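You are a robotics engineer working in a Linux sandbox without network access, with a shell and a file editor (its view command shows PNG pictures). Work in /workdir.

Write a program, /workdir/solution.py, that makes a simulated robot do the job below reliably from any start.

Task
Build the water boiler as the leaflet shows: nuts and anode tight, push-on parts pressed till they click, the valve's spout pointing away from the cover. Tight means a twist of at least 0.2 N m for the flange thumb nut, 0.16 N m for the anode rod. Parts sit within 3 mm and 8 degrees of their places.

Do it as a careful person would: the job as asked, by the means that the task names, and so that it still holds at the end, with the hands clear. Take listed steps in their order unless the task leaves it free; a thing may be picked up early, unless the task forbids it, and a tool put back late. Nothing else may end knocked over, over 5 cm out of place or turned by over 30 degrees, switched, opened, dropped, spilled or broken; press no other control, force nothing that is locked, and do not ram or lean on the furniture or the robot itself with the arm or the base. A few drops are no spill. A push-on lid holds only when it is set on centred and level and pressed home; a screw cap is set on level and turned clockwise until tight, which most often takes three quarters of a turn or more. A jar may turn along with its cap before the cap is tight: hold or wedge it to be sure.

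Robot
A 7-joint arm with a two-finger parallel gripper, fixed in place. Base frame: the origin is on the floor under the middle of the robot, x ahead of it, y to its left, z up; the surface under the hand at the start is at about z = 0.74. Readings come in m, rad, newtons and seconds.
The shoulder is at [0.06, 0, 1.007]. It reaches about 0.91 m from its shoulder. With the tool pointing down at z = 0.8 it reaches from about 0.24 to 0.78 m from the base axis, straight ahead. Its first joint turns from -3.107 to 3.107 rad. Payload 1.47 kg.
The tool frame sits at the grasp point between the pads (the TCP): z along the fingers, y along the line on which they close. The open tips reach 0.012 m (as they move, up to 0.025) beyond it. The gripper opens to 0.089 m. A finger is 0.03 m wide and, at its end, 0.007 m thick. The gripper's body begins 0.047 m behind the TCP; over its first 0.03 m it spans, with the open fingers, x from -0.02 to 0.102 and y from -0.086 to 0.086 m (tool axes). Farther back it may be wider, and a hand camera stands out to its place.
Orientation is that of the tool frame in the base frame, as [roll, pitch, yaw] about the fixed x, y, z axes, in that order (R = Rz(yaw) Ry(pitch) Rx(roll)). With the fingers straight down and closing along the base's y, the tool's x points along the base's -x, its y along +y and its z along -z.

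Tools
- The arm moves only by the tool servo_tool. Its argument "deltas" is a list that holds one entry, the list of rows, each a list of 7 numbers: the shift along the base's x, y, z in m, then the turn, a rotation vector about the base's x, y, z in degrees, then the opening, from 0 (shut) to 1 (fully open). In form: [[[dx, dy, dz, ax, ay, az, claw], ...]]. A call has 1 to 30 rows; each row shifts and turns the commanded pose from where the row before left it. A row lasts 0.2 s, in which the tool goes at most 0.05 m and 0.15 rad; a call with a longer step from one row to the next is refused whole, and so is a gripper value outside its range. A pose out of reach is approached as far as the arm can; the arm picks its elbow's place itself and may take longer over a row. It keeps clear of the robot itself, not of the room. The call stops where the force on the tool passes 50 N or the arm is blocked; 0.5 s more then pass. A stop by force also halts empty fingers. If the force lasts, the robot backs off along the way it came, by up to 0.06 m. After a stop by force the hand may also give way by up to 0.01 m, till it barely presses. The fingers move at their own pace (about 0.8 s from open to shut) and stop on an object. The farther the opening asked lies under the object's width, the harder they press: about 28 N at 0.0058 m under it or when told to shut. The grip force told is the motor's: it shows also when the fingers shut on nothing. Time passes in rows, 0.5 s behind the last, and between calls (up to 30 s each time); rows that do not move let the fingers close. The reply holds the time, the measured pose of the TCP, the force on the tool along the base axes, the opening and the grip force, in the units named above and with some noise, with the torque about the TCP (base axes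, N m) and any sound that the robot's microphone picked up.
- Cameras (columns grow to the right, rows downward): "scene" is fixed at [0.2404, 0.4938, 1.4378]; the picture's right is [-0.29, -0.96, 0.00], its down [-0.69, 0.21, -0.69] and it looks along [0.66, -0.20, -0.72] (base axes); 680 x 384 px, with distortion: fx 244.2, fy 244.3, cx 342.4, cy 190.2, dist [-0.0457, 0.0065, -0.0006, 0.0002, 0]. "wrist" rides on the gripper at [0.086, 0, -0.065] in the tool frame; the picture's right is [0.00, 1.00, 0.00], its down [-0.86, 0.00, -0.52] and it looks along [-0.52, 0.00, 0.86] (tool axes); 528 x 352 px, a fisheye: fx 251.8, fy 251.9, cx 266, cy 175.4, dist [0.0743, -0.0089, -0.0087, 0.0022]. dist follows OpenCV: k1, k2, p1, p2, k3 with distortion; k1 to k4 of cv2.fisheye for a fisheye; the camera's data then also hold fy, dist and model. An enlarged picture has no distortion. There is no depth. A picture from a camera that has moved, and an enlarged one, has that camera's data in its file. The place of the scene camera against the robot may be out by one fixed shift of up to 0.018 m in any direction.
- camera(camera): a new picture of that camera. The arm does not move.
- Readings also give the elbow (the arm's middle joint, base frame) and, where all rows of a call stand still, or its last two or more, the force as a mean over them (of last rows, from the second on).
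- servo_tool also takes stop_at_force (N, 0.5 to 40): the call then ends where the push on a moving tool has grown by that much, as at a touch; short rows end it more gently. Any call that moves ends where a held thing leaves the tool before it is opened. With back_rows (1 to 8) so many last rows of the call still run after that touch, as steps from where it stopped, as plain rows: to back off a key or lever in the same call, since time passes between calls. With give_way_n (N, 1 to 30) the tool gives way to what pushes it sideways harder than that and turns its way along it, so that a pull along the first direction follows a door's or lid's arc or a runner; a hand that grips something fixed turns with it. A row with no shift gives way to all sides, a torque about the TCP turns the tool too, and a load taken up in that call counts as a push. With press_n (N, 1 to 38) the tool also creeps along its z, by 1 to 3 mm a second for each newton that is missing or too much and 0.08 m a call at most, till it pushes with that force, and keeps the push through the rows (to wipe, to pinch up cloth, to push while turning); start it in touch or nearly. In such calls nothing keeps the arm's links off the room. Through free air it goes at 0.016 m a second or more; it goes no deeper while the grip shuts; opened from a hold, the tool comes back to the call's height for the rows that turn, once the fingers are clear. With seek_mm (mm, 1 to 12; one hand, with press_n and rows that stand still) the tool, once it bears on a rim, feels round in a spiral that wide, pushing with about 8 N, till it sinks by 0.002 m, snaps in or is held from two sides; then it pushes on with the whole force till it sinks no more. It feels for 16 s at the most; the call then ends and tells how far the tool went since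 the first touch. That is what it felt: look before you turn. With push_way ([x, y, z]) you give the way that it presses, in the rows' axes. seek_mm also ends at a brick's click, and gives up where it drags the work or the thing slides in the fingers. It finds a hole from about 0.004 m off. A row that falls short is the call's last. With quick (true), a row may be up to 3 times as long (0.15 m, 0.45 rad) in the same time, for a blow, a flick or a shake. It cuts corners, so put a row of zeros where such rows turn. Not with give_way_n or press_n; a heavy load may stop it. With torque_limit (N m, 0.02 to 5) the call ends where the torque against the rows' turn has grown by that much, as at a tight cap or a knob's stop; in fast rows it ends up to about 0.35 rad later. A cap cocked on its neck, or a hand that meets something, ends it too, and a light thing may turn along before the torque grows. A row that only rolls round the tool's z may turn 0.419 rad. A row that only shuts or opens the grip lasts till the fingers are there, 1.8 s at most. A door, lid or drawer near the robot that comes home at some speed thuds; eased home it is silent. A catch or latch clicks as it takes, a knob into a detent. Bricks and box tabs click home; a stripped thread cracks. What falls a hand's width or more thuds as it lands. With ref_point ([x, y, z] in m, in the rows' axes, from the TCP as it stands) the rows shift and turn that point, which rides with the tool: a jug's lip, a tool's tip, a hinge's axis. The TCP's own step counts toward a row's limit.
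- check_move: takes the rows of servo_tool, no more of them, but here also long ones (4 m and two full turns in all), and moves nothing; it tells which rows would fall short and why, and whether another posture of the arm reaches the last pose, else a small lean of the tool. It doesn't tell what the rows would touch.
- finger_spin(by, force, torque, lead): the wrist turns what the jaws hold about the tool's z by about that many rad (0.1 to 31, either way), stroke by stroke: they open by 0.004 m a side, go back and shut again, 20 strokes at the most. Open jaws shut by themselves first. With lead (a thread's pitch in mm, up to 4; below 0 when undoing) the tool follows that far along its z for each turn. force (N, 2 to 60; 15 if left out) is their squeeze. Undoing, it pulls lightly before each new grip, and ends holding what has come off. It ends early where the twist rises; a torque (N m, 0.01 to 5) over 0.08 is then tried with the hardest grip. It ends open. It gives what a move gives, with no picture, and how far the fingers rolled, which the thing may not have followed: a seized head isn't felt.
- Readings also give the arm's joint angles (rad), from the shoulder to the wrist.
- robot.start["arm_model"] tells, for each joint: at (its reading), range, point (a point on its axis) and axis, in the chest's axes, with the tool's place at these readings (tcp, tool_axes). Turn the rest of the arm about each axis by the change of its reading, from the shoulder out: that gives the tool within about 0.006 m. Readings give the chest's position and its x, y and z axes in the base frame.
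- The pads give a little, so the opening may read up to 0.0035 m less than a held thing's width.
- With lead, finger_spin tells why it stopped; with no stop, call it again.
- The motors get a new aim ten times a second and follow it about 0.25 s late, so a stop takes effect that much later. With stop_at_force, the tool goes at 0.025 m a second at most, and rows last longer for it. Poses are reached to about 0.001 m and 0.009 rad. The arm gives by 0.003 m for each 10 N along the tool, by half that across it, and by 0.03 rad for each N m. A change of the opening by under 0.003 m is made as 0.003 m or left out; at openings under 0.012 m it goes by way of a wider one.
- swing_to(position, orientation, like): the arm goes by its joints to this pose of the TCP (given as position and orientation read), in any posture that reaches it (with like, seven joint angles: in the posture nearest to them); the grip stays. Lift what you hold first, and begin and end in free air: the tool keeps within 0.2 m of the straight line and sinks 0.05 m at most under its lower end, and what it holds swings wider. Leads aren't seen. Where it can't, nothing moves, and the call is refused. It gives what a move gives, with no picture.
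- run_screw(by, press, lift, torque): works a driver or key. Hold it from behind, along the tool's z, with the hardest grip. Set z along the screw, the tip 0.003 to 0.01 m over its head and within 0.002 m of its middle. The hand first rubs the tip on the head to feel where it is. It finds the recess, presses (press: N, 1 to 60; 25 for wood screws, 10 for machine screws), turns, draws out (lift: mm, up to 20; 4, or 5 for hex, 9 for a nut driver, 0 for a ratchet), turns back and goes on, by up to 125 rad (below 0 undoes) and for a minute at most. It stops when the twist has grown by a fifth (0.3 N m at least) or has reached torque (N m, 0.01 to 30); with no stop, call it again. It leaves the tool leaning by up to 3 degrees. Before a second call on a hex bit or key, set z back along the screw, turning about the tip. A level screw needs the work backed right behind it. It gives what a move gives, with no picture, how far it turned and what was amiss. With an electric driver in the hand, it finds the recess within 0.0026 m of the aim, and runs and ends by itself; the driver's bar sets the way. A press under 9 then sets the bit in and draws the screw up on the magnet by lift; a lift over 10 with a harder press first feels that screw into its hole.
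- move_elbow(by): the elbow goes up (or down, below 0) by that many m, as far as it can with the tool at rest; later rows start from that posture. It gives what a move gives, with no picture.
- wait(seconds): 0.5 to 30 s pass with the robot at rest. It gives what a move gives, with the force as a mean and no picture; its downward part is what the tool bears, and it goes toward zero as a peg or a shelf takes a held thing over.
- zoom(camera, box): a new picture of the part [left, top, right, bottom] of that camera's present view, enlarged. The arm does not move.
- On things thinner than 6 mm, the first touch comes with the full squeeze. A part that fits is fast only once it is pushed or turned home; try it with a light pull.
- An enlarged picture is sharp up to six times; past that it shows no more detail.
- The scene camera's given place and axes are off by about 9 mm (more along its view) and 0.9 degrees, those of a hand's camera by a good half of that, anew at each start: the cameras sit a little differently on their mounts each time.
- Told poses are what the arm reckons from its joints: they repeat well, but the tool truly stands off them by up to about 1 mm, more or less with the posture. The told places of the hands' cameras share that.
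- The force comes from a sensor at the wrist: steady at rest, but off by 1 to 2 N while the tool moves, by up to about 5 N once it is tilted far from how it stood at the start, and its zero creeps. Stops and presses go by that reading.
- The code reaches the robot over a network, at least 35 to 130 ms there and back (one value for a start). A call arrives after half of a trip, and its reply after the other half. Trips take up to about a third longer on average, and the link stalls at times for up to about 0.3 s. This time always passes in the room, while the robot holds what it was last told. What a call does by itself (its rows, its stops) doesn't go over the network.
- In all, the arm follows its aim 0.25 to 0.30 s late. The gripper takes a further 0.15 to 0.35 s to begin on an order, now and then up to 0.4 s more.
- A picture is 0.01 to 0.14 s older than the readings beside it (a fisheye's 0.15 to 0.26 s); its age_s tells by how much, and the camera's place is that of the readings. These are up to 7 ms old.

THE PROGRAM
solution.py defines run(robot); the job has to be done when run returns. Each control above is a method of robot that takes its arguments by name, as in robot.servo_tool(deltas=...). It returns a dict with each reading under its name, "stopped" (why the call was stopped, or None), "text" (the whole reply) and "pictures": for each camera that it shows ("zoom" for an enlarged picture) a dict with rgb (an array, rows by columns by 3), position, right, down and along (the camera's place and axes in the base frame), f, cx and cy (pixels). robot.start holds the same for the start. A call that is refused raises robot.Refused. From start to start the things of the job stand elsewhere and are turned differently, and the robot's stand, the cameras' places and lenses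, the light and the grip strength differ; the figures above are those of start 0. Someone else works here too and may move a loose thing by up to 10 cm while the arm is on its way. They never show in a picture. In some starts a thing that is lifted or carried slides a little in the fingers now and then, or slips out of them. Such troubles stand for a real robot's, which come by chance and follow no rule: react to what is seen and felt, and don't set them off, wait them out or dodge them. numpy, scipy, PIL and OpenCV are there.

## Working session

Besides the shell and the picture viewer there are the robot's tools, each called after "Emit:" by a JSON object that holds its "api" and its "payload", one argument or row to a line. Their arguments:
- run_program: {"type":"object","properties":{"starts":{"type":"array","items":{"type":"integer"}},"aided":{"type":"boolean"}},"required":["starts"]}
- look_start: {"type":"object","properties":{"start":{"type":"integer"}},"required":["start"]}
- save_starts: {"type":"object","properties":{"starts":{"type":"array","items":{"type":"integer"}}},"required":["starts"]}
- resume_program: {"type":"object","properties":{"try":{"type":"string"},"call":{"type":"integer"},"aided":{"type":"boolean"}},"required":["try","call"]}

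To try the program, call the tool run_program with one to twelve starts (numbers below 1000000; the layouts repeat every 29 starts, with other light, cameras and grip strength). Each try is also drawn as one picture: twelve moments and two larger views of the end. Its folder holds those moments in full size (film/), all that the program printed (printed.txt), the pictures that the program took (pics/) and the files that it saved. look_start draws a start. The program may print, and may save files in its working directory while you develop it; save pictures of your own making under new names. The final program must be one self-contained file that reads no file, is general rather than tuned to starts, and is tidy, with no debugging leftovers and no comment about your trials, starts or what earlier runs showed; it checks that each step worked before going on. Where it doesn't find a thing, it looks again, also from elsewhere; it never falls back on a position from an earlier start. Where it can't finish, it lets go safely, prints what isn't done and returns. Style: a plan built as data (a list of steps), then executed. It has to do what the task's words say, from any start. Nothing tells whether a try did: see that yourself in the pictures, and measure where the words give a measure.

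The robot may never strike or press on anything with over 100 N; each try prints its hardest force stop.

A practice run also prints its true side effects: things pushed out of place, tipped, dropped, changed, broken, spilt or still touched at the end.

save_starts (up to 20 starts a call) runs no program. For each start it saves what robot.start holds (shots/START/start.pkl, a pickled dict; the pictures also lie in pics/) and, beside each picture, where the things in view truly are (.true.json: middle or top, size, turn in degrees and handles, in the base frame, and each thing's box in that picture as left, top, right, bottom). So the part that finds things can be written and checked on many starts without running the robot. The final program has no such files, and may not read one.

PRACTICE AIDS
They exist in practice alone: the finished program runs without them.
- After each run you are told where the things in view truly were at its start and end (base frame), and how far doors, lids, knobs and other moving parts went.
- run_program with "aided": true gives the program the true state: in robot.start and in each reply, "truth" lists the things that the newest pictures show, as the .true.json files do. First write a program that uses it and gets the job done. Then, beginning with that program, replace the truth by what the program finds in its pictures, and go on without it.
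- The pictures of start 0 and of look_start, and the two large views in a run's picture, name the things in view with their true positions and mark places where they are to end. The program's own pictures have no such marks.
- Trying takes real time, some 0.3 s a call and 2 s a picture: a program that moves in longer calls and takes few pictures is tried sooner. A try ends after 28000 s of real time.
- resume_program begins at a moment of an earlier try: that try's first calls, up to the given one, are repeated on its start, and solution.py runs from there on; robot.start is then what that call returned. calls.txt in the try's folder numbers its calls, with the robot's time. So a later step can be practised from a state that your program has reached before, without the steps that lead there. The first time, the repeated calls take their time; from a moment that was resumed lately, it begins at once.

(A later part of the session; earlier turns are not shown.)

```bash
cd /workdir && python3 - <<'E'
import re
for d in ('023_start22','023_start5','027_start123'):
    T={int(l.split()[0]):l.split()[1] for l in open(f'keep/{d}/calls.txt') if l.split()[0].isdigit()}
    part=None
    for l in open(f'keep/{d}/log.txt'):
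        if l.startswith('==='): part=l.split('[')[0][4:].strip()
        if 'heard' in l:
            n=int(re.search(r'\[(\d+)\]',l)[1]); print(d,part,n,T[n-1],T[n],l[l.index('heard'):][:30].strip())
E
ls keep/027_start123 keep/027_start123/film; tail -30 keep/027_start123/printed.txt | cut -c1-600
```

```text
023_start22 thermostat 617 1653.6 1655.5 heard: snap
023_start22 anode cap 651 1704.6 1705.8 heard: snap
023_start22 cover 688 1756.3 1757.5 heard: snap
023_start22 lamp 734 1816.2 1817.4 heard: snap
023_start22 knob 767 1861.9 1863.1 heard: snap
023_start22 red collar 881 2054.5 2055.7 heard: pop
023_start22 red collar 882 2055.7 2056.5 heard: snap
023_start22 pipe cap 928 2119.9 2121.1 heard: snap
023_start22 valve 1024 2257.2 2258.4 heard: snap
023_start5 thermostat 629 1765.1 1766.8 heard: snap
023_start5 anode cap 700 1877.8 1879.0 heard: snap
023_start5 cover 736 1936.3 1937.5 heard: snap
023_start5 lamp 822 2058.7 2059.9 heard: snap
023_start5 knob 904 2175.1 2176.3 heard: snap
023_start5 blue collar 1036 2386.8 2387.8 heard: pop / stopped in row 2:
023_start5 blue collar 1037 2387.8 2389.0 heard: snap
023_start5 pipe cap 1166 2586.0 2587.2 heard: snap
023_start5 valve 1302 2779.1 2780.1 heard: snap / stops so far: 1,
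027_start123 thermostat 633 1733.2 1734.3 heard: snap
027_start123 anode cap 685 1808.1 1809.3 heard: snap
027_start123 cover 718 1856.0 1857.2 heard: snap
027_start123 lamp 759 1914.5 1915.7 heard: snap
027_start123 knob 792 1964.3 1965.5 heard: snap
027_start123 pipe cap 933 2173.2 2174.4 heard: snap
027_start123 valve 1024 2306.9 2308.0 heard: pop
027_start123 valve 1025 2308.0 2309.2 heard: snap
027_start123 valve 1191 2554.3 2555.4 heard: snap
keep/027_start123:
calls.txt
film
film.png
log.txt
pics
printed.txt
rec.pkl
solution.py

keep/027_start123/film:
00_0s.png
01_48s.png
02_99s.png
03_166s.png
04_269s.png
05_431s.png
06_840s.png
07_1175s.png
08_1505s.png
09_1783s.png
10_2194s.png
11_2570s.png
```

```bash
cd /workdir && python3 - <<'E'
import re,glob
for d in sorted(glob.glob('keep/0[12][937]_*')):
    T={int(l.split()[0]):l.split()[1] for l in open(f'{d}/calls.txt') if l.split()[0].isdigit()}
    part=None; o=[]; end=float(T[max(T)])
    for l in open(f'{d}/log.txt'):
        if l.startswith('==='): part=l.split('[')[0][4:].strip()
        if 'heard: snap' in l or 'heard: pop' in l:
            m=re.search(r'\[(\d+)\]',l); n=int(m[1]); o.append(f"{'POP' if 'pop' in l else part[:5]}:{end-float(T[n]):.0f}")
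    print(d[5:],' '.join(o))
E
```

```text
019_start11 therm:469 anode:423 cover:372 lamp:274 knob:216 pipe :66
019_start12 therm:547 anode:501 cover:442 lamp:348 knob:304 pipe :138 valve:9
019_start14 therm:1852 anode:1779 cover:1727 lamp:1634
019_start15 therm:534 anode:483 cover:418 lamp:322 knob:264 pipe :120 valve:8
019_start16 therm:548 anode:503 cover:449 lamp:350 knob:275 pipe :120 valve:8
019_start17 therm:506 anode:460 cover:408 lamp:295 knob:252 pipe :119 valve:8
019_start19 therm:503 anode:460 cover:407 lamp:346 knob:304 pipe :107 valve:10
019_start20 therm:754 anode:688 cover:631 lamp:538 knob:476 pipe :331 POP:182
019_start27 therm:482 anode:439 cover:385 lamp:297 knob:248 pipe :115 valve:8
019_start4 
019_start8 therm:568 anode:523 cover:470 lamp:364 knob:310 pipe :133 valve:10
019_start9 therm:626 anode:583 cover:504 lamp:445 knob:395 pipe :219 valve:10
023_start1 therm:604 anode:554 cover:506 lamp:380 knob:339 pipe :181 valve:15
023_start2 therm:778 anode:735 cover:684 lamp:557 knob:488 pipe :284 valve:15
023_start21 therm:247 anode:202 cover:148
023_start22 therm:617 anode:567 cover:515 lamp:455 knob:409 POP:217 red c:216 pipe :151 valve:14
023_start23 therm:801 anode:726 cover:644 lamp:481 knob:429 pipe :244 valve:16
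023_start25 therm:1363 anode:1317 cover:1211 lamp:1067 knob:1018 pipe :145 valve:14
023_start26 therm:651 anode:593 cover:536 lamp:411 knob:335 pipe :164 valve:14
023_start28 therm:694 anode:620 cover:565 lamp:423 knob:355 pipe :149 valve:14
023_start3 therm:937 anode:865 cover:807 lamp:671 knob:577 pipe :244 valve:15
023_start4 therm:813 anode:725 cover:664 lamp:521 knob:470 pipe :173 valve:18
023_start5 therm:1026 anode:914 cover:855 lamp:733 knob:616 POP:405 blue :404 pipe :206 valve:13
023_start6 therm:608 anode:561 cover:501 lamp:383 knob:303 pipe :154 valve:16
027_start116 therm:678 anode:634 cover:575 lamp:513 knob:461 pipe :170 valve:15
027_start123 therm:836 anode:761 cover:713 lamp:654 knob:605 pipe :396 POP:262 valve:261 valve:15
027_start125 therm:653 anode:608 cover:555 lamp:500 knob:451 pipe :237 valve:15
027_start126 
027_start127 therm:829 anode:753 cover:659 lamp:497 knob:422 pipe :195 valve:14
027_start128 therm:660 anode:592 cover:536 lamp:409 knob:340 pipe :164 valve:14
027_start129 therm:758 anode:701 cover:645 lamp:518 knob:473 pipe :153 valve:14
027_start130 therm:735 anode:684 cover:636 lamp:513 knob:451 pipe :250 valve:13
027_start134 therm:831 anode:574 cover:519 lamp:392 knob:318 pipe :177 valve:13
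027_start136 therm:972 anode:849 cover:773 lamp:539 knob:455 pipe :195 valve:15
027_start137 therm:622 anode:580 cover:529 lamp:396 knob:347 pipe :156 valve:14
027_start140 therm:672 anode:626 cover:574 lamp:421 knob:365 pipe :156 valve:13
```

```bash
cd /workdir && python3 - <<'E'
from ed import *
sub('src/60_find.py',("""    lies, swing = abs(pose[2, 2]) < 0.95, min(slack * MM / shape.reach / DEG, 12)
    swing *= lies or thing.kind != "valve"   # the spout's edges are easily mistaken for those of its shadow
""","""    lies, swing = abs(pose[2, 2]) < 0.95, min(slack * MM / shape.reach / DEG, 12)
    if thing.kind == "stand":                  # its colour is too like the table's to tell how it is turned
        swing = 28
    elif thing.kind == "valve" and not lies:   # the spout's edges are easily mistaken for those of its shadow
        swing = 0
"""))
E
python3 - <<'E'
import pickle,glob
for d in sorted(glob.glob('/workdir/keep/027*')):
    import re
    l=[x for x in open(d+'/log.txt') if re.match(r' take\[\d+\] element',x)][0]; print(d[-3:],l[:70])
E
time python3 ex/t_wood.py 027:126 027:127 027:136 027:123 027:116
```

```text
116  take[141] element at [ 0.357 -0.414  0.793] tilt 0 lean 0 0 roll 0.0 
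123  take[137] element at [ 0.3   -0.367  0.793] tilt 0 lean 0 0 roll 0.0 
125  take[139] element at [ 0.539 -0.043  0.793] tilt 0 lean 0 0 roll 0.0 
126  take[148] element at [ 0.561 -0.528  0.786] tilt 0 lean 5 5 roll 0.0 
127  take[153] element at [ 0.344 -0.419  0.792] tilt 0 lean 0 0 roll 0.0 
128  take[141] element at [ 0.407 -0.316  0.794] tilt 0 lean 0 0 roll 0.0 
129  take[134] element at [ 0.756 -0.002  0.793] tilt 0 lean 0 0 roll 0.0 
130  take[145] element at [ 0.442 -0.353  0.792] tilt 0 lean 0 0 roll 0.0 
134  take[148] element at [ 0.388 -0.382  0.792] tilt 0 lean 0 0 roll 0.0 
136  take[158] element at [ 0.382 -0.478  0.794] tilt 0 lean 0 0 roll 0.0 
137  take[138] element at [ 0.631 -0.019  0.792] tilt 0 lean 0 0 roll 0.0 
140  take[154] element at [ 0.359 -0.478  0.794] tilt 0 lean 0 0 roll 0.0 
027:126 | rack [ 0.54 -0.32] 0.78/0.72 [ 0.54 -0.32] 0.56/0.61 [ 0.55 -0.39] 0.56/0.37 | stand [ 0.38 -0.49] 0.74/0.78 [ 0.38 -0.49] 0.74/0.78 [0.84 0.35] 0.46/0.06
027:127 | rack [ 0.52 -0.27] 0.67/0.53 [ 0.52 -0.34] 0.49/0.31 [ 0.52 -0.27] 0.49/0.49 | stand [ 0.82 -0.61] 0.51/0.16 [ 0.73 -0.67] 0.47/0.10 [ 0.84 -0.44] 0.46/0.23
027:136 | rack [ 0.56 -0.27] 0.64/0.63 [ 0.56 -0.28] 0.54/0.58 [ 0.57 -0.33] 0.40/0.24 | stand [ 0.81 -0.64] 0.49/0.06 [ 0.9  -0.35] 0.47/0.17 [ 0.89 -0.55] 0.45/0.10
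027:123 | rack [ 0.5  -0.25] 0.74/0.60 [ 0.49 -0.32] 0.55/0.31 [ 0.5  -0.25] 0.53/0.53 | stand [ 0.78 -0.61] 0.51/0.21 [ 0.7  -0.67] 0.47/0.10 [ 0.78 -0.61] 0.44/0.21
027:116 | rack [ 0.54 -0.24] 0.67/0.71 [ 0.54 -0.3 ] 0.53/0.28 [ 0.54 -0.24] 0.51/0.59 | stand [ 0.84 -0.58] 0.52/0.21 [ 0.73 -0.65] 0.47/0.07 [ 0.39 -0.65] 0.46/0.05
real	1m27.304s
user	1m23.724s
sys	0m1.836s
```

```bash
cd /workdir && ./lg.sh 027 126 "=== element" "=== bush" | grep -v "look_at_tank" | cut -c1-190 | head -60
```

```text
=== element [144] t 192.8 cpu 25
 take[148] element at [ 0.561 -0.528 0.786] tilt 0 lean 5 5 roll 0.0 cost 1.1 w 33.8 49.8 grip [ -3.3 -0. 104.2] 
TROUBLE[157] the fingers did not close on the element as they should ['attempt', 'put_on', 'fetch', 'g', 'take']
element: the fingers did not close on the element as they should.
 STUDY[174] element views 3 trust 0.00 at [ 0.561 -0.528 0.786] tilt 0 
 STUDY[186] element views 3 trust 0.68 at [ 0.476 -0.583 0.777] tilt 59 
 take[186] element at [ 0.476 -0.583 0.777] tilt 59 lean 40 -19 roll 0.0 cost 2.4 w 33.8 49.8 grip [27.1 0. 99. ] 
 fit[190] take element d [-0.1 0.1 -0.6] [0.1 0.2 0. ] 0.71
 held w 0.0339 27.5 f [-0.6 -0.5 -3.7] q [-1.3 0.66 0.38 1.82 0.93 0.14 -1.44]
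 [197] sv {} f [-0.7, -0.9, 0.7] w 0.0237 0.0 | stopped in row 17: the held thing left the tool
 foot [ 101.2 -221.9 106.9]
TROUBLE[197] the element is not in the fingers ['put_on', 'insert', 'travel', 'glide', 'check_hold']
element: the element is not in the fingers.
 STUDY[227] element views 5 trust 0.74 at [ 0.561 -0.396 0.777] tilt 59 
 take[227] element at [ 0.561 -0.396 0.777] tilt 59 lean 40 -17 roll -0.29 cost 2.7 w 33.8 49.8 grip [25. 0. 98.6] 
 fit[230] take element d [-0.1 0.6 -0.6] [0.3 0.2 0. ] 0.71
 held w 0.0326 21.2 f [-0.9 -1.1 -4.3] q [-0.44 0.49 -0.14 2.3 0.23 -0.38 0.42]
 fit[243] fit_held element d [-0.5 0.2 -5.3] [-0.7 0.1 -2.1] 0.31
 -> held d [-16.7 -0. 3.6] [-1.5 27.9 -5. ]
 fit[243] sight gasket d [ 0.1 0. -0.1] [ 0. 0. -0.] 0.81
 fit[248] fit_held element d [-0.1 0.4 -0.3] [-0.6 0.2 -0.4] 0.83
 fit[248] sight gasket d [0. 0. 0.] [0. 0. 0.] 0.0
 [251] sv {'stop_at_force': 5} f [-0.6, -0.3, -5.2] w 0.0326 21.0 | stopped in row 16 touch
 foot [-69.8 -0. 43.3]
 release[251] foot [-69.8 -0. 43.3] tilt 0.1 f [-0.6 -0.3 -5.2] 
 fit[256] looks_home element d [ 1.5 0.2 -0.5] [ 0.9 -0.1 -0.3] 0.75
 LOOKS HOME element True
The element is in place.
=== bush [256] t 391.0 cpu 56
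```

```bash
cd /workdir && python3 - <<'E'
from ed import *
sub('src/65_scene.py',
("SURE, FAIR = 0.7, 0.48","SURE, FAIR, FAINT = 0.7, 0.48, 0.3"),
("""        return self.kind in PARTS and (self.disturbed or self.trust < SURE or is_toppled(self.kind, self.pose))
""","""        \"\"\"Whether a look from above is not enough to tell how it lies.\"\"\"
        return self.kind in PARTS and (self.disturbed or self.trust < SURE or self.kind in RODS or is_toppled(self.kind, self.pose))
"""),
('PEGS = {"anode", "thermostat", "lamp"}\n','RODS = {"anode", "thermostat"}\nPEGS = RODS | {"lamp"}\n'),
("    def search(self, pictures, kinds=STOCK):","    def search(self, pictures, kinds=STOCK, least=FAIR):"),
("if lost and trust > FAIR and not","if lost and trust > least and not"))
sub('src/60_find.py',('thing.kind in ("anode", "thermostat")','thing.kind in RODS'))
sub('src/75_pilot.py',
("""        self.scene.search(pictures)
        (element,)""","""        self.scene.search(pictures)
        self.scene.search(pictures, {"rack"}, FAINT)
        (element,)"""),
("""        rough = np.array(""","""        # a part that is stood up on the way may sag in the fingers
        clearance = 0.014 + 0.4 * self.held.shape.reach * is_toppled(self.held.kind, self.held.pose) if self.held else 0.025
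        rough = np.array("""),
("(0.014 if self.held else 0.025)","clearance"))
sub('src/80_build.py',
("""        return "snap" in self.arm.heard or "click" in self.arm.heard
""","""        \"\"\"A part that is jolted may pop loose and snap in again; that is not the click of the new one.\"\"\"
        heard = self.arm.heard
        return heard.count("snap") + heard.count("click") > heard.count("pop")
"""),
("""            raise Trouble(f"the {step.part} does not sit as it should")
""","""            self.arm.heard = ""
            raise Trouble(f"the {step.part} does not sit as it should")
"""))
E
grep -h "snap\|click" keep/0*/log.txt | sed -e 's/.*| //' -e 's/[-0-9.]\+/N/g' | sort | uniq -c | sort -rn | cut -c1-250 | head; cat ex/devrun.py
```

```text
    224 heard: snap 
     14 heard: snap / stops so far: N, the hardest at N N 
      7 heard: snap / stops so far: N, the hardest at N N / stopped in row N: the force on the tool passed its limit at N N (the readings are from after the stop); the commanded pose is now the measured one 
      2 heard: snap / stopped in row N: the force on the tool changed by as much as was asked; the commanded pose now lies on the row's line, as far along as the tool got 
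      1 valve: the valve did not clickN
      1 the tool went since the first touch: [N, N, N] / heard: snap / stopped in row N: it sank and bears again, or is held from two sides; the commanded pose is now the measured one 
      1 TROUBLE[N] the valve did not click ['build', 'persist', '<lambda>', 'attempt', 'press_home']


# ======== dev helpers
import pickle, time, os
_log=open('log.txt','w',buffering=1); _print=print
def print(*a,**k): _print(*a,**k,file=_log)
class Spy:
    "wraps the robot, counts calls, logs"
    def __init__(s, robot, n=0, start=None):
        s.r=robot; s.n=n; s.start=start or robot.start; s.Refused=robot.Refused; s.truth=robot.start.get('truth',[]); s.verbose=False
    def __getattr__(s,name):
        def f(**k):
            try: r=getattr(s.r,name)(**k)
            except s.Refused as e:
                print(f'  [{s.n}] {name} REFUSED {e}'); raise
            s.n+=1
            if 'truth' in r: s.truth=r['truth']
            known=('time','position','orientation','force','wrist_torque','gripper_width','finger_force','joint angles','elbow','joints allow','chest','mean force')
            extra=[l for l in r['text'].split('\n') if not l.startswith(known)]
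            if name not in('zoom','camera','check_move','move_elbow') and (s.verbose or extra or r['stopped']):
                print(f'  [{s.n}] {name}',{a:b for a,b in k.items() if a not in('deltas','like','position','orientation')},'t',r['time'],'p',r['position'],'f',r['force'],'tq',r['wrist_torque'],'w',r['gripper_width'],r['finger_force'],'|',' / '.join(extra),'' if not r['stopped'] or any(r['stopped'] in l for l in extra) else r['stopped'])
            return r
        return f
np.set_printoptions(precision=4,suppress=True,linewidth=200)
```

```bash
cd /workdir && cat keep/027_start128/printed.txt | cut -c1-300 | tail -5; python3 - <<'E'
exec(open('dev.py').read())
for d in sorted(glob.glob('keep/027*')):
    D=pickle.load(open(d+'/rec.pkl','rb')); o=[]
    for kind in ('rack','stand'):
        last=None
        for r in D['rec']:
            if 'things' in r:
                p=[p for k,p,t in r['things'] if k==kind][0]
                v=(round(p[0,3],3),round(p[1,3],3),round(heading(p[:3,0])/DEG))
                if last is None or abs(v[0]-last[0])+abs(v[1]-last[1])>.006 or abs(v[2]-last[2])>3: o.append(f"{kind}[{r['n']}]{float(v[0]),float(v[1]),v[2]}"); last=v
    print(d[-3:],*o)
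E
```

```text
116 rack[124](0.538, -0.236, -91) stand[124](0.357, -0.414, 5)
123 rack[122](0.497, -0.251, -96) stand[122](0.3, -0.368, 175)
125 rack[126](0.583, 0.172, -50) stand[126](0.54, -0.043, 45)
126 rack[136](0.54, -0.319, -84) rack[243](0.558, -0.222, -63) stand[136](0.561, -0.528, 75)
127 rack[140](0.523, -0.273, -90) stand[140](0.344, -0.419, 178)
128 rack[125](0.575, -0.158, -74) stand[125](0.407, -0.316, 93)
129 rack[121](0.683, 0.192, -43) stand[121](0.757, -0.002, 123)
130 rack[131](0.576, -0.287, -84) stand[131](0.442, -0.353, -85)
134 rack[131](0.546, -0.206, -84) stand[131](0.387, -0.382, 99)
136 rack[143](0.556, -0.267, -84) stand[143](0.382, -0.477, -84)
137 rack[124](0.68, 0.199, -43) stand[124](0.631, -0.019, -139)
140 rack[142](0.516, -0.287, -85) stand[142](0.359, -0.479, 0)
```

```bash
cd /workdir && python3 - <<'E'
exec(open('dev.py').read())
fs=sorted(glob.glob('keep/027_start128/film/*.png')); ims=[cv2.imread(f) for f in fs]; print([os.path.basename(f) for f in fs],ims[0].shape)
mont([ims[k] for k in (0,6,7,8,9,11)],'v/a.png',2)
E
grep -E "^ take|^===" keep/027_start128/log.txt | cut -c1-130 | tail -32
```

```text
['00_0s.png', '01_46s.png', '02_83s.png', '03_160s.png', '04_258s.png', '05_354s.png', '06_701s.png', '07_978s.png', '08_1250s.png', '09_1601s.png', '10_1871s.png', '11_2275s.png'] (400, 640, 3)
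 take[247] bush at [0.63  0.271 0.746] tilt 0 lean -5 -5 roll 0.0 cost 2.4 w 17.7 33.7 grip [-3.5 -0.  28.9] 
=== nut [268] t 371.1 cpu 44
 take[274] nut at [ 0.641 -0.353  0.748] tilt 0 lean 0 0 roll 0.0 cost 0.9 w 26.6 42.6 grip [ 0.  -0.  26.8] 
=== nut [306] t 586.9 cpu 49
 take[312] nut at [ 0.55  -0.429  0.747] tilt 0 lean 0 0 roll 0.0 cost 0.9 w 26.6 42.6 grip [ 0.  -0.  26.8] 
=== nut [344] t 801.6 cpu 53
 take[350] nut at [0.335 0.004 0.747] tilt 0 lean 0 0 roll 0.0 cost 1.4 w 26.6 42.6 grip [ 0.   0.  26.8] 
=== nut [383] t 1016.0 cpu 61
 take[388] nut at [ 0.508 -0.227  0.747] tilt 0 lean -5 -5 roll 0.0 cost 3.1 w 26.6 42.6 grip [11.8  0.  27.8] 
=== anode [418] t 1236.4 cpu 65
 take[423] anode at [ 0.53  -0.169  0.752] tilt 82 lean -15 -15 roll -0.14 cost 3.8 w 12.8 28.8 grip [-4.  82.6 34.5] 
 take[467] anode at [ 0.439 -0.479  0.753] tilt 85 lean 40 -45 roll -0.0 cost 3.6 w 29.2 45.2 grip [58.3  0.  77.9] 
=== thermostat [501] t 1523.3 cpu 73
 take[529] thermostat at [ 0.508 -0.286  0.761] tilt 90 lean 40 -50 roll 0.17 cost 6.8 w 37.0 53.0 grip [72.9 -0.  82. ] 
=== anode cap [567] t 1620.5 cpu 80
 take[573] anode cap at [0.344 0.075 0.753] tilt 0 lean 0 0 roll 0.0 cost 1.2 w 38.0 54.0 grip [ 0.   0.  33.7] 
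=== cover [614] t 1687.9 cpu 86
 take[620] cover at [0.658 0.423 0.781] tilt 0 lean 10 10 roll 0.0 cost 1.6 w 48.0 64.0 grip [-16.4  -0.   89.6] 
=== lamp [651] t 1746.3 cpu 96
 take[657] lamp at [ 0.723 -0.249  0.749] tilt 87 lean 10 7 roll 0.0 cost 1.1 w 17.6 33.6 grip [-17.5   0.   18.4] 
 take[699] lamp at [ 0.416 -0.459  0.751] tilt 90 lean 60 -30 roll 0.0 cost 5.2 w 17.6 33.6 grip [ 0.8 -0.  37.9] 
=== knob [734] t 1870.4 cpu 104
 take[740] knob at [0.408 0.345 0.75 ] tilt 0 lean 0 0 roll 0.0 cost 0.6 w 34.2 50.2 grip [ 0.  0. 26.] 
=== blue collar [786] t 1940.4 cpu 108
 take[791] blue collar at [0.613 0.524 0.746] tilt 0 lean 15 15 roll 0.0 cost 2.7 w 36.0 52.0 grip [-9.4  0.  28.2] 
=== red collar [813] t 1983.1 cpu 114
 take[819] red collar at [0.372 0.624 0.747] tilt 0 lean 0 0 roll 0.0 cost 1.2 w 36.0 52.0 grip [-0.   0.  26.4] 
=== pipe cap [861] t 2067.3 cpu 131
 take[866] pipe cap at [0.39  0.444 0.754] tilt 0 lean 0 0 roll 0.0 cost 0.6 w 30.2 46.2 grip [ 0.   0.  34.3] 
=== valve [897] t 2117.0 cpu 135
 take[903] valve at [0.333 0.235 0.752] tilt 90 lean -30 60 roll -0.17 cost 9.3 w 30.0 46.0 grip [-14.2   0.   37.8] 
 take[954] valve at [0.356 0.396 0.77 ] tilt 0 lean 0 0 roll -0.0 cost 0.7 w 30.0 46.0 grip [-0.  -0.  46.3] 
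```

View /workdir/v/a.png

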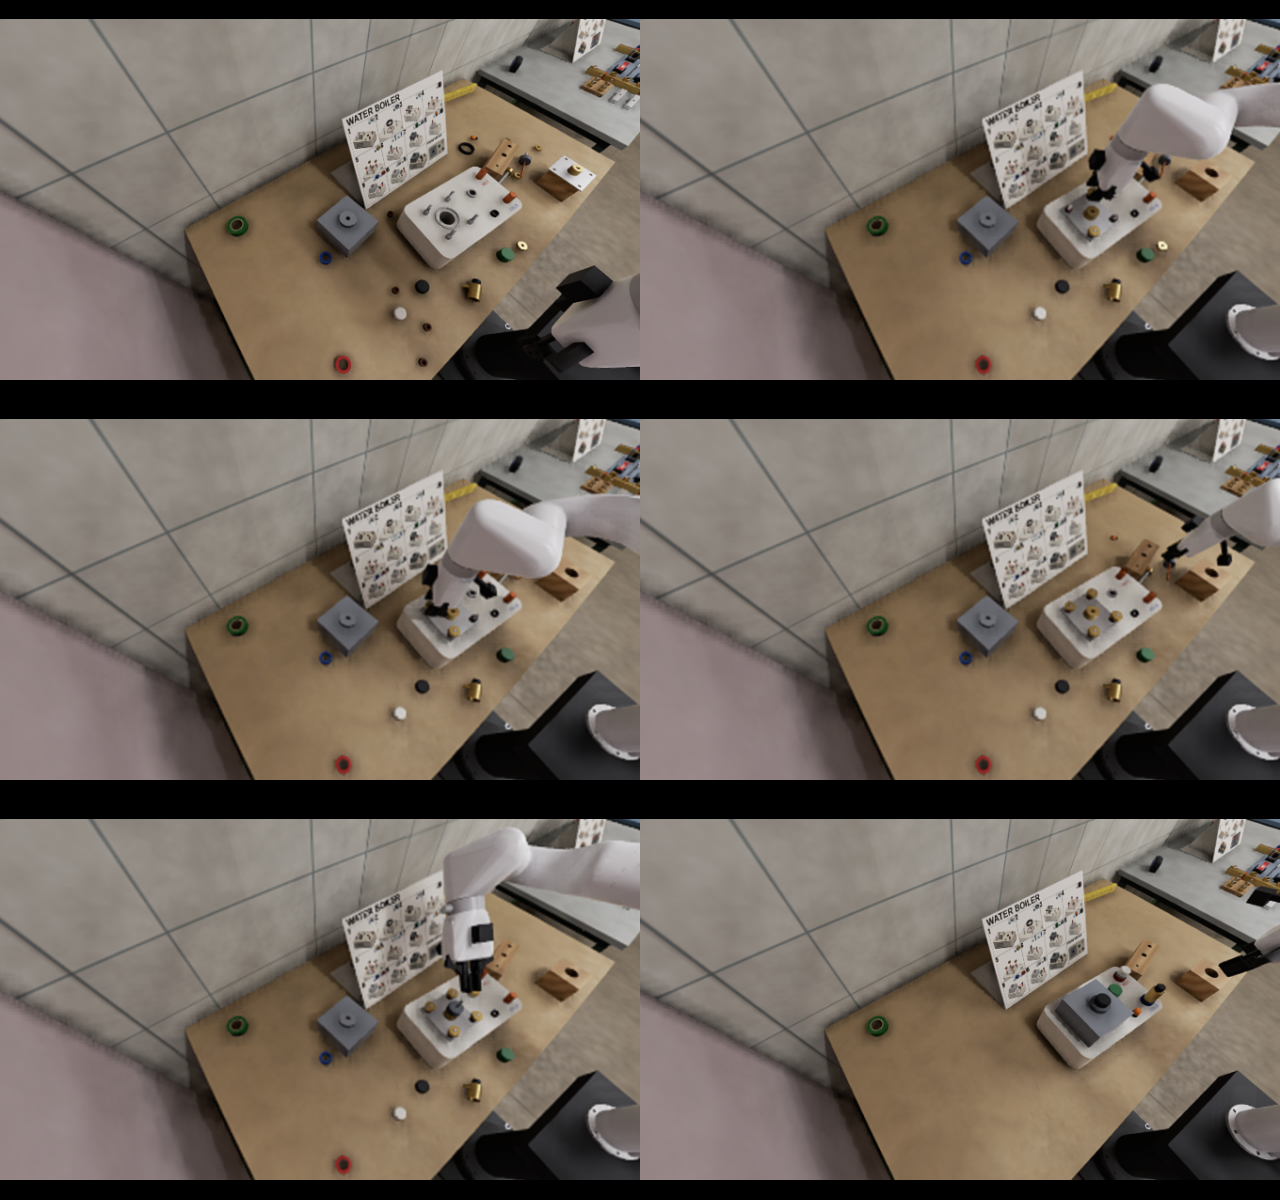

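```bash
cd /workdir && ./mk.sh ex/hook.py && cp -r src src_028
```

```text
(no output)
```

Emit:
{"api": "run_program", "payload": {
  "starts": [146,147,148,149,150,151,153,155,160,161,162,164]
}}

```text
start 146: the program ran to its end; ended at 2595 s after 1168 calls; force stops 1, the hardest at 50 N; side effects: none; picture: runs/028_start146/film.png
truly, at the start (base frame, m): boiler tank middle [0.5, 0.242, 0.812], turned -53.0 degrees; flange gasket middle [0.622, -0.001, 0.746], turned 120.0 degrees; heating element middle [0.656, -0.215, 0.794], turned -51.0 degrees; insulating bush middle [0.226, 0.669, 0.746], turned -173.0 degrees; insulating bush middle [0.168, 0.327, 0.746], turned 146.0 degrees; insulating bush middle [0.306, 0.249, 0.746], turned 18.0 degrees; insulating bush middle [0.535, 0.599, 0.746], turned -7.0 degrees; red pipe collar middle [0.145, 0.47, 0.745], turned -46.0 degrees; blue pipe collar middle [0.287, 0.435, 0.745], turned -36.0 degrees; flange thumb nut middle [0.851, -0.024, 0.747], turned 2.0 degrees; flange thumb nut middle [0.691, -0.076, 0.747], turned -155.0 degrees; flange thumb nut middle [0.454, 0.017, 0.747], turned -77.0 degrees; flange thumb nut middle [0.701, 0.209, 0.747], turned 147.0 degrees; rod thermostat middle [0.384, 0.111, 0.759], turned -67.0 degrees; terminal cover middle [0.41, 0.507, 0.779], turned -148.0 degrees; thermostat knob middle [0.228, 0.367, 0.749], turned 154.0 degrees
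truly, at the end (base frame, m): boiler tank middle [0.5, 0.242, 0.812], turned -53.0 degrees; red pipe collar middle [0.612, 0.174, 0.845], turned -52.0 degrees; blue pipe collar middle [0.533, 0.114, 0.845], turned -68.0 degrees; terminal cover middle [0.458, 0.298, 0.879], turned -144.0 degrees; thermostat knob middle [0.458, 0.298, 0.929], turned 115.0 degrees; anode cap middle [0.547, 0.212, 0.853], turned 127.0 degrees; pilot lens middle [0.483, 0.164, 0.853], turned -56.0 degrees; safety valve middle [0.537, 0.108, 0.882], turned -54.0 degrees; pipe end cap middle [0.613, 0.174, 0.868], turned -75.0 degrees; rod holder middle [0.699, 0.042, 0.785], turned -51.0 degrees

start 147: the program ran to its end; ended at 2583 s after 1172 calls; force stops 0; side effects: none; picture: runs/028_start147/film.png
truly, at the start (base frame, m): boiler tank middle [0.425, 0.368, 0.812], turned -38.0 degrees; flange gasket middle [0.842, 0.047, 0.746], turned -99.0 degrees; heating element middle [0.655, -0.04, 0.794], turned -80.0 degrees; insulating bush middle [0.619, 0.377, 0.746], turned -147.0 degrees; insulating bush middle [0.483, 0.538, 0.746], turned 91.0 degrees; insulating bush middle [0.195, 0.451, 0.746], turned 59.0 degrees; insulating bush middle [0.151, 0.486, 0.746], turned 174.0 degrees; red pipe collar middle [0.137, 0.581, 0.745], turned -170.0 degrees; blue pipe collar middle [0.062, 0.728, 0.745], turned 67.0 degrees; flange thumb nut middle [0.206, 0.37, 0.747], turned -46.0 degrees; flange thumb nut middle [0.394, 0.106, 0.747], turned 147.0 degrees; flange thumb nut middle [0.503, 0.021, 0.747], turned 86.0 degrees; flange thumb nut middle [0.741, 0.101, 0.747], turned -143.0 degrees; rod thermostat middle [0.342, 0.184, 0.759], turned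 -163.0 degrees; terminal cover middle [0.283, 0.651, 0.779], turned 83.0 degrees; thermostat knob middle [0.017, 0.507, 0.749], turned 138.0 degrees
truly, at the end (base frame, m): boiler tank middle [0.425, 0.368, 0.812], turned -38.0 degrees; red pipe collar middle [0.552, 0.332, 0.845], turned 151.0 degrees; blue pipe collar middle [0.489, 0.253, 0.845], turned -18.0 degrees; terminal cover middle [0.37, 0.411, 0.879], turned 53.0 degrees; thermostat knob middle [0.37, 0.411, 0.929], turned 175.0 degrees; anode cap middle [0.478, 0.351, 0.853], turned 118.0 degrees; pilot lens middle [0.428, 0.289, 0.853], turned 12.0 degrees; safety valve middle [0.495, 0.248, 0.882], turned -38.0 degrees; pipe end cap middle [0.551, 0.331, 0.868], turned -6.0 degrees; rod holder middle [0.658, 0.195, 0.785], turned -43.0 degrees; element holder middle [0.655, -0.04, 0.777], turned -80.0 degrees

start 148: the program ran to its end; ended at 2576 s after 1178 calls; force stops 0; side effects: none; picture: runs/028_start148/film.png
truly, at the start (base frame, m): boiler tank middle [0.495, -0.085, 0.812], turned -91.0 degrees; flange gasket middle [0.348, -0.249, 0.746], turned -104.0 degrees; heating element middle [0.347, -0.503, 0.794], turned -88.0 degrees; insulating bush middle [0.316, -0.091, 0.746], turned 56.0 degrees; insulating bush middle [0.403, 0.132, 0.746], turned -174.0 degrees; insulating bush middle [0.562, 0.316, 0.746], turned 99.0 degrees; insulating bush middle [0.579, 0.222, 0.746], turned 46.0 degrees; red pipe collar middle [0.356, 0.004, 0.745], turned -27.0 degrees; blue pipe collar middle [0.435, 0.469, 0.745], turned 48.0 degrees; flange thumb nut middle [0.663, -0.192, 0.747], turned -57.0 degrees; flange thumb nut middle [0.366, -0.145,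 0.747], turned -92.0 degrees; flange thumb nut middle [0.506, -0.535, 0.747], turned -154.0 degrees; flange thumb nut middle [0.453, -0.575, 0.747], turned 33.0 degrees; rod thermostat middle [0.381, -0.35, 0.759], turned -180.0 degrees; terminal cover middle [0.682, 0.069, 0.779], turned -92.0 degrees; thermostat knob middle [0.529, 0.137, 0.749], turned 11.0 degrees
truly, at the end (base frame, m): boiler tank middle [0.495, -0.085, 0.812], turned -91.0 degrees; red pipe collar middle [0.543, -0.208, 0.845], turned 90.0 degrees; blue pipe collar middle [0.443, -0.206, 0.845], turned -43.0 degrees; terminal cover middle [0.496, -0.015, 0.879], turned -90.0 degrees; thermostat knob middle [0.496, -0.015, 0.929], turned -48.0 degrees; anode cap middle [0.514, -0.137, 0.853], turned 3.0 degrees; pilot lens middle [0.434, -0.136, 0.853], turned -113.0 degrees; safety valve middle [0.443, -0.214, 0.882], turned -90.0 degrees; pipe end cap middle [0.543, -0.208, 0.868], turned 159.0 degrees; rod holder middle [0.547, -0.376, 0.785], turned -91.0 degrees; element holder middle [0.349, -0.504, 0.777], turned -88.0 degrees

start 149: the program ran to its end; ended at 2820 s after 1286 calls; force stops 0; side effects: none; picture: runs/028_start149/film.png
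truly, at the start (base frame, m): boiler tank middle [0.419, 0.453, 0.812], turned -56.0 degrees; flange gasket middle [0.394, 0.14, 0.746], turned 162.0 degrees; heating element middle [0.615, 0.06, 0.794], turned -68.0 degrees; insulating bush middle [0.148, 0.782, 0.746], turned -1.0 degrees; insulating bush middle [0.272, 0.301, 0.746], turned 47.0 degrees; insulating bush middle [0.172, 0.365, 0.746], turned 32.0 degrees; insulating bush middle [0.145, 0.52, 0.746], turned -69.0 degrees; red pipe collar middle [0.046, 0.516, 0.745], turned 67.0 degrees; blue pipe collar middle [0.172, 0.632, 0.745], turned -41.0 degrees; flange thumb nut middle [0.69, 0.262, 0.747], turned -139.0 degrees; flange thumb nut middle [0.487, 0.17, 0.747], turned -15.0 degrees; flange thumb nut middle [0.53, 0.225, 0.747], turned 39.0 degrees; rod thermostat middle [0.659, 0.372, 0.759], turned -165.0 degrees; terminal cover middle [0.252, 0.693, 0.779], turned -44.0 degrees; thermostat knob middle [0.098, 0.464, 0.749], turned -117.0 degrees; anode rod middle [0.726, 0.288, 0.759], turned 6.0 degrees
truly, at the end (base frame, m): boiler tank middle [0.419, 0.453, 0.812], turned -56.0 degrees; red pipe collar middle [0.528, 0.38, 0.845], turned 96.0 degrees; blue pipe collar middle [0.445, 0.324, 0.845], turned -62.0 degrees; terminal cover middle [0.38, 0.512, 0.879], turned -56.0 degrees; thermostat knob middle [0.38, 0.512, 0.929], turned -158.0 degrees; anode cap middle [0.464, 0.421, 0.853], turned 60.0 degrees; pilot lens middle [0.398, 0.377, 0.853], turned -14.0 degrees; safety valve middle [0.449, 0.317, 0.882], turned -55.0 degrees; pipe end cap middle [0.528, 0.379, 0.868], turned -1.0 degrees; rod holder middle [0.607, 0.231, 0.785], turned -46.0 degrees; element holder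 middle [0.615, 0.06, 0.777], turned -68.0 degrees

start 150: the program ran to its end; ended at 2514 s after 1075 calls; force stops 0; side effects: none; picture: runs/028_start150/film.png
truly, at the start (base frame, m): boiler tank middle [0.477, 0.067, 0.812], turned -86.0 degrees; flange gasket middle [0.318, -0.149, 0.746], turned 163.0 degrees; heating element middle [0.367, -0.358, 0.794], turned -93.0 degrees; insulating bush middle [0.455, 0.408, 0.746], turned -165.0 degrees; insulating bush middle [0.321, 0.176, 0.746], turned -101.0 degrees; insulating bush middle [0.41, 0.441, 0.746], turned -42.0 degrees; insulating bush middle [0.278, 0.39, 0.746], turned -150.0 degrees; blue pipe collar middle [0.296, 0.285, 0.745], turned -158.0 degrees; flange thumb nut middle [0.64, -0.122, 0.747], turned -172.0 degrees; flange thumb nut middle [0.635, -0.05, 0.747], turned -157.0 degrees; flange thumb nut middle [0.327, 0.033, 0.747], turned -58.0 degrees; flange thumb nut middle [0.61, -0.422, 0.747], turned -91.0 degrees; rod thermostat middle [0.469, -0.248, 0.759], turned -89.0 degrees; terminal cover middle [0.589, 0.351, 0.779], turned -116.0 degrees; thermostat knob middle [0.327, 0.125, 0.749], turned 143.0 degrees; anode rod middle [0.609, -0.23, 0.751], turned 19.0 degrees
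truly, at the end (base frame, m): boiler tank middle [0.477, 0.067, 0.812], turned -86.0 degrees; red pipe collar middle [0.535, -0.052, 0.845], turned 146.0 degrees; blue pipe collar middle [0.435, -0.058, 0.845], turned 107.0 degrees; terminal cover middle [0.472, 0.137, 0.879], turned -176.0 degrees; thermostat knob middle [0.473, 0.137, 0.928], turned -18.0 degrees; anode cap middle [0.5, 0.016, 0.853], turned -8.0 degrees; pilot lens middle [0.42, 0.011, 0.853], turned -105.0 degrees; safety valve middle [0.435, -0.066, 0.882], turned -88.0 degrees; pipe end cap middle [0.534, -0.052, 0.868], turned -14.0 degrees; rod holder middle [0.531, -0.23, 0.785], turned -88.0 degrees; element holder middle [0.366, -0.358, 0.777], turned -93.0 degrees

start 151: the program ran to its end; ended at 2346 s after 1054 calls; force stops 1, the hardest at 50 N; side effects: none; picture: runs/028_start151/film.png
truly, at the start (base frame, m): boiler tank middle [0.457, 0.309, 0.812], turned -52.0 degrees; flange gasket middle [0.585, -0.032, 0.746], turned -85.0 degrees; heating element middle [0.654, -0.133, 0.794], turned -58.0 degrees; insulating bush middle [0.397, 0.169, 0.746], turned 170.0 degrees; insulating bush middle [0.322, 0.498, 0.746], turned 9.0 degrees; insulating bush middle [0.161, 0.45, 0.746], turned 169.0 degrees; insulating bush middle [0.295, 0.752, 0.746], turned -36.0 degrees; red pipe collar middle [0.153, 0.556, 0.745], turned -114.0 degrees; blue pipe collar middle [0.045, 0.621, 0.745], turned 85.0 degrees; flange thumb nut middle [0.517, 0.055, 0.747], turned -39.0 degrees; flange thumb nut middle [0.773, 0.105, 0.747], turned 127.0 degrees; flange thumb nut middle [0.411, 0.088, 0.747], turned 52.0 degrees; flange thumb nut middle [0.822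, -0.011, 0.747], turned -146.0 degrees; rod thermostat middle [0.604, 0.389, 0.759], turned -100.0 degrees; terminal cover middle [0.39, 0.654, 0.779], turned 48.0 degrees; thermostat knob middle [0.21, 0.601, 0.749], turned 25.0 degrees
truly, at the end (base frame, m): boiler tank middle [0.457, 0.309, 0.812], turned -52.0 degrees; red pipe collar middle [0.572, 0.245, 0.845], turned -85.0 degrees; blue pipe collar middle [0.494, 0.182, 0.845], turned 28.0 degrees; terminal cover middle [0.414, 0.364, 0.879], turned 37.0 degrees; thermostat knob middle [0.415, 0.365, 0.928], turned -13.0 degrees; anode cap middle [0.505, 0.281, 0.853], turned 57.0 degrees; pilot lens middle [0.442, 0.231, 0.853], turned -38.0 degrees; safety valve middle [0.498, 0.176, 0.882], turned -54.0 degrees; pipe end cap middle [0.572, 0.244, 0.868], turned -136.0 degrees; rod holder middle [0.68, 0.115, 0.785], turned -52.0 degrees

start 153: the program ran to its end; ended at 2657 s after 1260 calls; force stops 0; side effects: none; picture: runs/028_start153/film.png
truly, at the start (base frame, m): boiler tank middle [0.602, 0.026, 0.812], turned 96.0 degrees; flange gasket middle [0.534, -0.445, 0.746], turned 47.0 degrees; heating element middle [0.359, -0.444, 0.794], turned -98.0 degrees; insulating bush middle [0.403, 0.31, 0.746], turned -52.0 degrees; insulating bush middle [0.319, 0.426, 0.746], turned 27.0 degrees; insulating bush middle [0.321, 0.565, 0.746], turned -136.0 degrees; insulating bush middle [0.455, 0.139, 0.746], turned -5.0 degrees; red pipe collar middle [0.36, 0.224, 0.745], turned 13.0 degrees; blue pipe collar middle [0.728, 0.306, 0.745], turned -125.0 degrees; flange thumb nut middle [0.355, -0.054, 0.747], turned -20.0 degrees; flange thumb nut middle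 [0.454, 0.062, 0.747], turned -9.0 degrees; flange thumb nut middle [0.327, 0.045, 0.747], turned -94.0 degrees; flange thumb nut middle [0.341, -0.105, 0.747], turned 176.0 degrees; rod thermostat middle [0.831, -0.388, 0.759], turned 43.0 degrees; terminal cover middle [0.562, 0.297, 0.779], turned -97.0 degrees; thermostat knob middle [0.506, 0.502, 0.749], turned -87.0 degrees
truly, at the end (base frame, m): boiler tank middle [0.602, 0.026, 0.812], turned 97.0 degrees; red pipe collar middle [0.539, 0.141, 0.845], turned -146.0 degrees; blue pipe collar middle [0.638, 0.153, 0.845], turned -150.0 degrees; terminal cover middle [0.61, -0.043, 0.879], turned -174.0 degrees; thermostat knob middle [0.611, -0.044, 0.928], turned -140.0 degrees; anode cap middle [0.576, 0.075, 0.853], turned -54.0 degrees; pilot lens middle [0.656, 0.085, 0.853], turned -146.0 degrees; safety valve middle [0.638, 0.16, 0.882], turned 95.0 degrees; pipe end cap middle [0.539, 0.141, 0.868], turned 43.0 degrees; water boiler leaflet middle [0.832, 0.004, 0.873], turned -88.0 degrees

start 155: the program ran to its end; ended at 2428 s after 1134 calls; force stops 0; side effects: none; picture: runs/028_start155/film.png
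truly, at the start (base frame, m): boiler tank middle [0.44, -0.071, 0.812], turned 21.0 degrees; flange gasket middle [0.374, -0.269, 0.746], turned -82.0 degrees; heating element middle [0.56, -0.527, 0.787], turned 165.0 degrees; insulating bush middle [0.25, 0.098, 0.746], turned 65.0 degrees; insulating bush middle [0.438, 0.311, 0.746], turned -130.0 degrees; insulating bush middle [0.339, 0.233, 0.746], turned 107.0 degrees; insulating bush middle [0.312, 0.41, 0.746], turned 63.0 degrees; red pipe collar middle [0.417, 0.391, 0.745], turned 63.0 degrees; blue pipe collar middle [0.256, 0.423, 0.745], turned -120.0 degrees; flange thumb nut middle [0.457, -0.362, 0.747], turned -27.0 degrees; flange thumb nut middle [0.708, -0.295, 0.747], turned -124.0 degrees; flange thumb nut middle [0.371, -0.382, 0.747], turned 4.0 degrees; flange thumb nut middle [0.289, -0.301, 0.747], turned -13.0 degrees; rod thermostat middle [0.595, -0.222, 0.759], turned -65.0 degrees; terminal cover middle [0.472, 0.215, 0.779], turned -175.0 degrees; thermostat knob middle [0.266, 0.313, 0.749], turned 129.0 degrees
truly, at the end (base frame, m): boiler tank middle [0.44, -0.071, 0.812], turned 21.0 degrees; red pipe collar middle [0.537, 0.018, 0.845], turned 0.0 degrees; blue pipe collar middle [0.572, -0.076, 0.845], turned 126.0 degrees; terminal cover middle [0.375, -0.096, 0.879], turned 110.0 degrees; thermostat knob middle [0.375, -0.096, 0.928], turned 44.0 degrees; anode cap middle [0.482, -0.034, 0.853], turned -165.0 degrees; pilot lens middle [0.51, -0.109, 0.853], turned -12.0 degrees; safety valve middle [0.58, -0.073, 0.882], turned 20.0 degrees; pipe end cap middle [0.537, 0.019, 0.868], turned -60.0 degrees; rod holder middle [0.539, -0.319, 0.785], turned -84.0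 degrees; water boiler leaflet middle [0.774, 0.123, 0.873], turned -82.0 degrees

start 160: the program ran to its end; ended at 663 s after 409 calls; force stops 0; side effects: none; picture: runs/028_start160/film.png
truly, at the start (base frame, m): boiler tank middle [0.437, -0.045, 0.812], turned -86.0 degrees; flange gasket middle [0.293, -0.203, 0.746], turned 18.0 degrees; heating element middle [0.344, -0.51, 0.794], turned -107.0 degrees; insulating bush middle [0.248, 0.214, 0.746], turned -176.0 degrees; insulating bush middle [0.408, 0.358, 0.746], turned -21.0 degrees; insulating bush middle [0.292, 0.319, 0.746], turned -102.0 degrees; insulating bush middle [0.426, 0.46, 0.746], turned -142.0 degrees; red pipe collar middle [0.285, 0.006, 0.745], turned -51.0 degrees; blue pipe collar middle [0.344, 0.268, 0.745], turned -156.0 degrees; flange thumb nut middle [0.409, -0.306, 0.747], turned -180.0 degrees; flange thumb nut middle [0.57, -0.058, 0.747], turned 14.0 degrees; flange thumb nut middle [0.308, -0.329, 0.747], turned 174.0 degrees; flange thumb nut middle [0.384, -0.392, 0.747], turned -53.0 degrees; rod thermostat middle [0.576, -0.44, 0.759], turned -94.0 degrees; terminal cover middle [0.567, 0.217, 0.779], turned 101.0 degrees; thermostat knob middle [0.295, 0.079, 0.749], turned -128.0 degrees
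truly, at the end (base frame, m): boiler tank middle [0.437, -0.045, 0.812], turned -86.0 degrees; heating element middle [0.433, 0.025, 0.831], turned -87.0 degrees; insulating bush middle [0.471, 0.07, 0.862], turned 143.0 degrees; insulating bush middle [0.393, -0.02, 0.862], turned -91.0 degrees; insulating bush middle [0.477, -0.014, 0.862], turned -174.0 degrees; insulating bush middle [0.388, 0.064, 0.862], turned 162.0 degrees; red pipe collar middle [0.285, 0.006, 0.745], turned -51.0 degrees; blue pipe collar middle [0.344, 0.268, 0.745], turned -156.0 degrees; flange thumb nut middle [0.388, 0.064, 0.882], turned 42.0 degrees; flange thumb nut middle [0.57, -0.058, 0.747], turned 14.0 degrees; flange thumb nut middle [0.308, -0.329, 0.747], turned 174.0 degrees; flange thumb nut middle [0.384, -0.392, 0.747], turned -53.0 degrees; rod thermostat middle [0.576, -0.44, 0.759], turned -94.0 degrees; terminal cover middle [0.567, 0.217, 0.779], turned 101.0 degrees; thermostat knob middle [0.295, 0.079, 0.749], turned -128.0 degrees; anode rod middle [0.403, -0.339, 0.752], turned 9.0 degrees

start 161: the program ran to its end; ended at 2820 s after 1323 calls; force stops 0; side effects: none; picture: runs/028_start161/film.png
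truly, at the start (base frame, m): boiler tank middle [0.482, -0.102, 0.812], turned -96.0 degrees; flange gasket middle [0.286, -0.25, 0.746], turned 156.0 degrees; heating element middle [0.306, -0.426, 0.794], turned -83.0 degrees; insulating bush middle [0.399, 0.392, 0.746], turned -157.0 degrees; insulating bush middle [0.62, 0.046, 0.746], turned 15.0 degrees; insulating bush middle [0.423, 0.103, 0.746], turned 165.0 degrees; insulating bush middle [0.642, 0.299, 0.746], turned -116.0 degrees; red pipe collar middle [0.361, 0.231, 0.745], turned 168.0 degrees; blue pipe collar middle [0.554, 0.28, 0.745], turned -174.0 degrees; flange thumb nut middle [0.636, -0.425, 0.747], turned 88.0 degrees; flange thumb nut middle [0.322, -0.567, 0.747], turned 163.0 degrees; flange thumb nut middle [0.627, -0.258, 0.747], turned 151.0 degrees; flange thumb nut middle [0.528, -0.553, 0.747], turned -89.0 degrees; rod thermostat middle [0.554, -0.399, 0.759], turned -102.0 degrees; terminal cover middle [0.668, 0.171, 0.779], turned -169.0 degrees; thermostat knob middle [0.63, -0.002, 0.749], turned -6.0 degrees
truly, at the end (base frame, m): boiler tank middle [0.482, -0.103, 0.812], turned -96.0 degrees; red pipe collar middle [0.519, -0.229, 0.845], turned 155.0 degrees; blue pipe collar middle [0.42, -0.219, 0.845], turned 139.0 degrees; terminal cover middle [0.489, -0.033, 0.879], turned 174.0 degrees; thermostat knob middle [0.489, -0.033, 0.929], turned -42.0 degrees; anode cap middle [0.496, -0.156, 0.853], turned 72.0 degrees; pilot lens middle [0.417, -0.148, 0.853], turned -57.0 degrees; safety valve middle [0.419, -0.226, 0.882], turned -95.0 degrees; pipe end cap middle [0.519, -0.229, 0.868], turned 58.0 degrees

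start 162: the program ran to its end; ended at 2667 s after 1224 calls; force stops 0; side effects: none; picture: runs/028_start162/film.png
truly, at the start (base frame, m): boiler tank middle [0.505, -0.063, 0.812], turned -94.0 degrees; flange gasket middle [0.358, -0.26, 0.746], turned 0.0 degrees; heating element middle [0.366, -0.481, 0.794], turned -89.0 degrees; insulating bush middle [0.658, 0.051, 0.746], turned -71.0 degrees; insulating bush middle [0.432, 0.423, 0.746], turned -78.0 degrees; insulating bush middle [0.467, 0.347, 0.746], turned 13.0 degrees; insulating bush middle [0.351, 0.145, 0.746], turned -78.0 degrees; red pipe collar middle [0.345, 0.244, 0.745], turned 79.0 degrees; blue pipe collar middle [0.543, 0.474, 0.745], turned -121.0 degrees; flange thumb nut middle [0.338, -0.123, 0.747], turned -151.0 degrees; flange thumb nut middle [0.392, -0.328, 0.747], turned 14.0 degrees; flange thumb nut middle [0.742, -0.233, 0.747], turned 149.0 degrees; flange thumb nut middle [0.474, -0.532, 0.747], turned 164.0 degrees; rod thermostat middle [0.656, -0.364, 0.759], turned -144.0 degrees; terminal cover middle [0.575, 0.215, 0.779], turned 106.0 degrees; thermostat knob middle [0.392, 0.345, 0.749], turned 136.0 degrees
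truly, at the end (base frame, m): boiler tank middle [0.505, -0.063, 0.812], turned -94.0 degrees; red pipe collar middle [0.546, -0.188, 0.845], turned 82.0 degrees; blue pipe collar middle [0.446, -0.182, 0.845], turned 152.0 degrees; terminal cover middle [0.51, 0.007, 0.879], turned 85.0 degrees; thermostat knob middle [0.51, 0.007, 0.929], turned 85.0 degrees; anode cap middle [0.521, -0.117, 0.853], turned -39.0 degrees; pilot lens middle [0.441, -0.111, 0.853], turned -66.0 degrees; safety valve middle [0.446, -0.189, 0.882], turned -94.0 degrees; pipe end cap middle [0.546, -0.189, 0.868], turned 78.0 degrees; rod holder middle [0.518, -0.376, 0.785], turned -93.0 degrees; element holder middle [0.367, -0.481, 0.777], turned -89.0 degrees

start 164: the program ran to its end; ended at 2335 s after 1036 calls; force stops 0; side effects: none; picture: runs/028_start164/film.png
truly, at the start (base frame, m): boiler tank middle [0.453, 0.058, 0.812], turned -91.0 degrees; flange gasket middle [0.654, -0.08, 0.746], turned -8.0 degrees; heating element middle [0.371, -0.418, 0.794], turned -87.0 degrees; insulating bush middle [0.573, 0.196, 0.746], turned 20.0 degrees; insulating bush middle [0.529, 0.333, 0.746], turned -49.0 degrees; insulating bush middle [0.602, 0.467, 0.746], turned -133.0 degrees; insulating bush middle [0.345, 0.374, 0.746], turned -131.0 degrees; red pipe collar middle [0.302, 0.559, 0.745], turned -118.0 degrees; blue pipe collar middle [0.588, 0.551, 0.745], turned 6.0 degrees; flange thumb nut middle [0.665, -0.277, 0.747], turned 40.0 degrees; flange thumb nut middle [0.68, -0.177, 0.747], turned -17.0 degrees; flange thumb nut middle [0.431, -0.152, 0.747], turned -157.0 degrees; flange thumb nut middle [0.318, -0.095, 0.747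], turned 76.0 degrees; rod thermostat middle [0.334, -0.325, 0.759], turned -180.0 degrees; terminal cover middle [0.654, 0.349, 0.779], turned 33.0 degrees; thermostat knob middle [0.424, 0.398, 0.749], turned 160.0 degrees
truly, at the end (base frame, m): boiler tank middle [0.452, 0.058, 0.812], turned -91.0 degrees; red pipe collar middle [0.501, -0.064, 0.845], turned -163.0 degrees; blue pipe collar middle [0.4, -0.064, 0.845], turned 4.0 degrees; terminal cover middle [0.453, 0.128, 0.879], turned -2.0 degrees; thermostat knob middle [0.454, 0.128, 0.928], turned 125.0 degrees; anode cap middle [0.471, 0.006, 0.853], turned 50.0 degrees; pilot lens middle [0.391, 0.007, 0.853], turned -79.0 degrees; safety valve middle [0.4, -0.071, 0.882], turned -92.0 degrees; pipe end cap middle [0.5, -0.065, 0.868], turned -45.0 degrees; rod holder middle [0.543, -0.253, 0.785], turned -87.0 degrees
```

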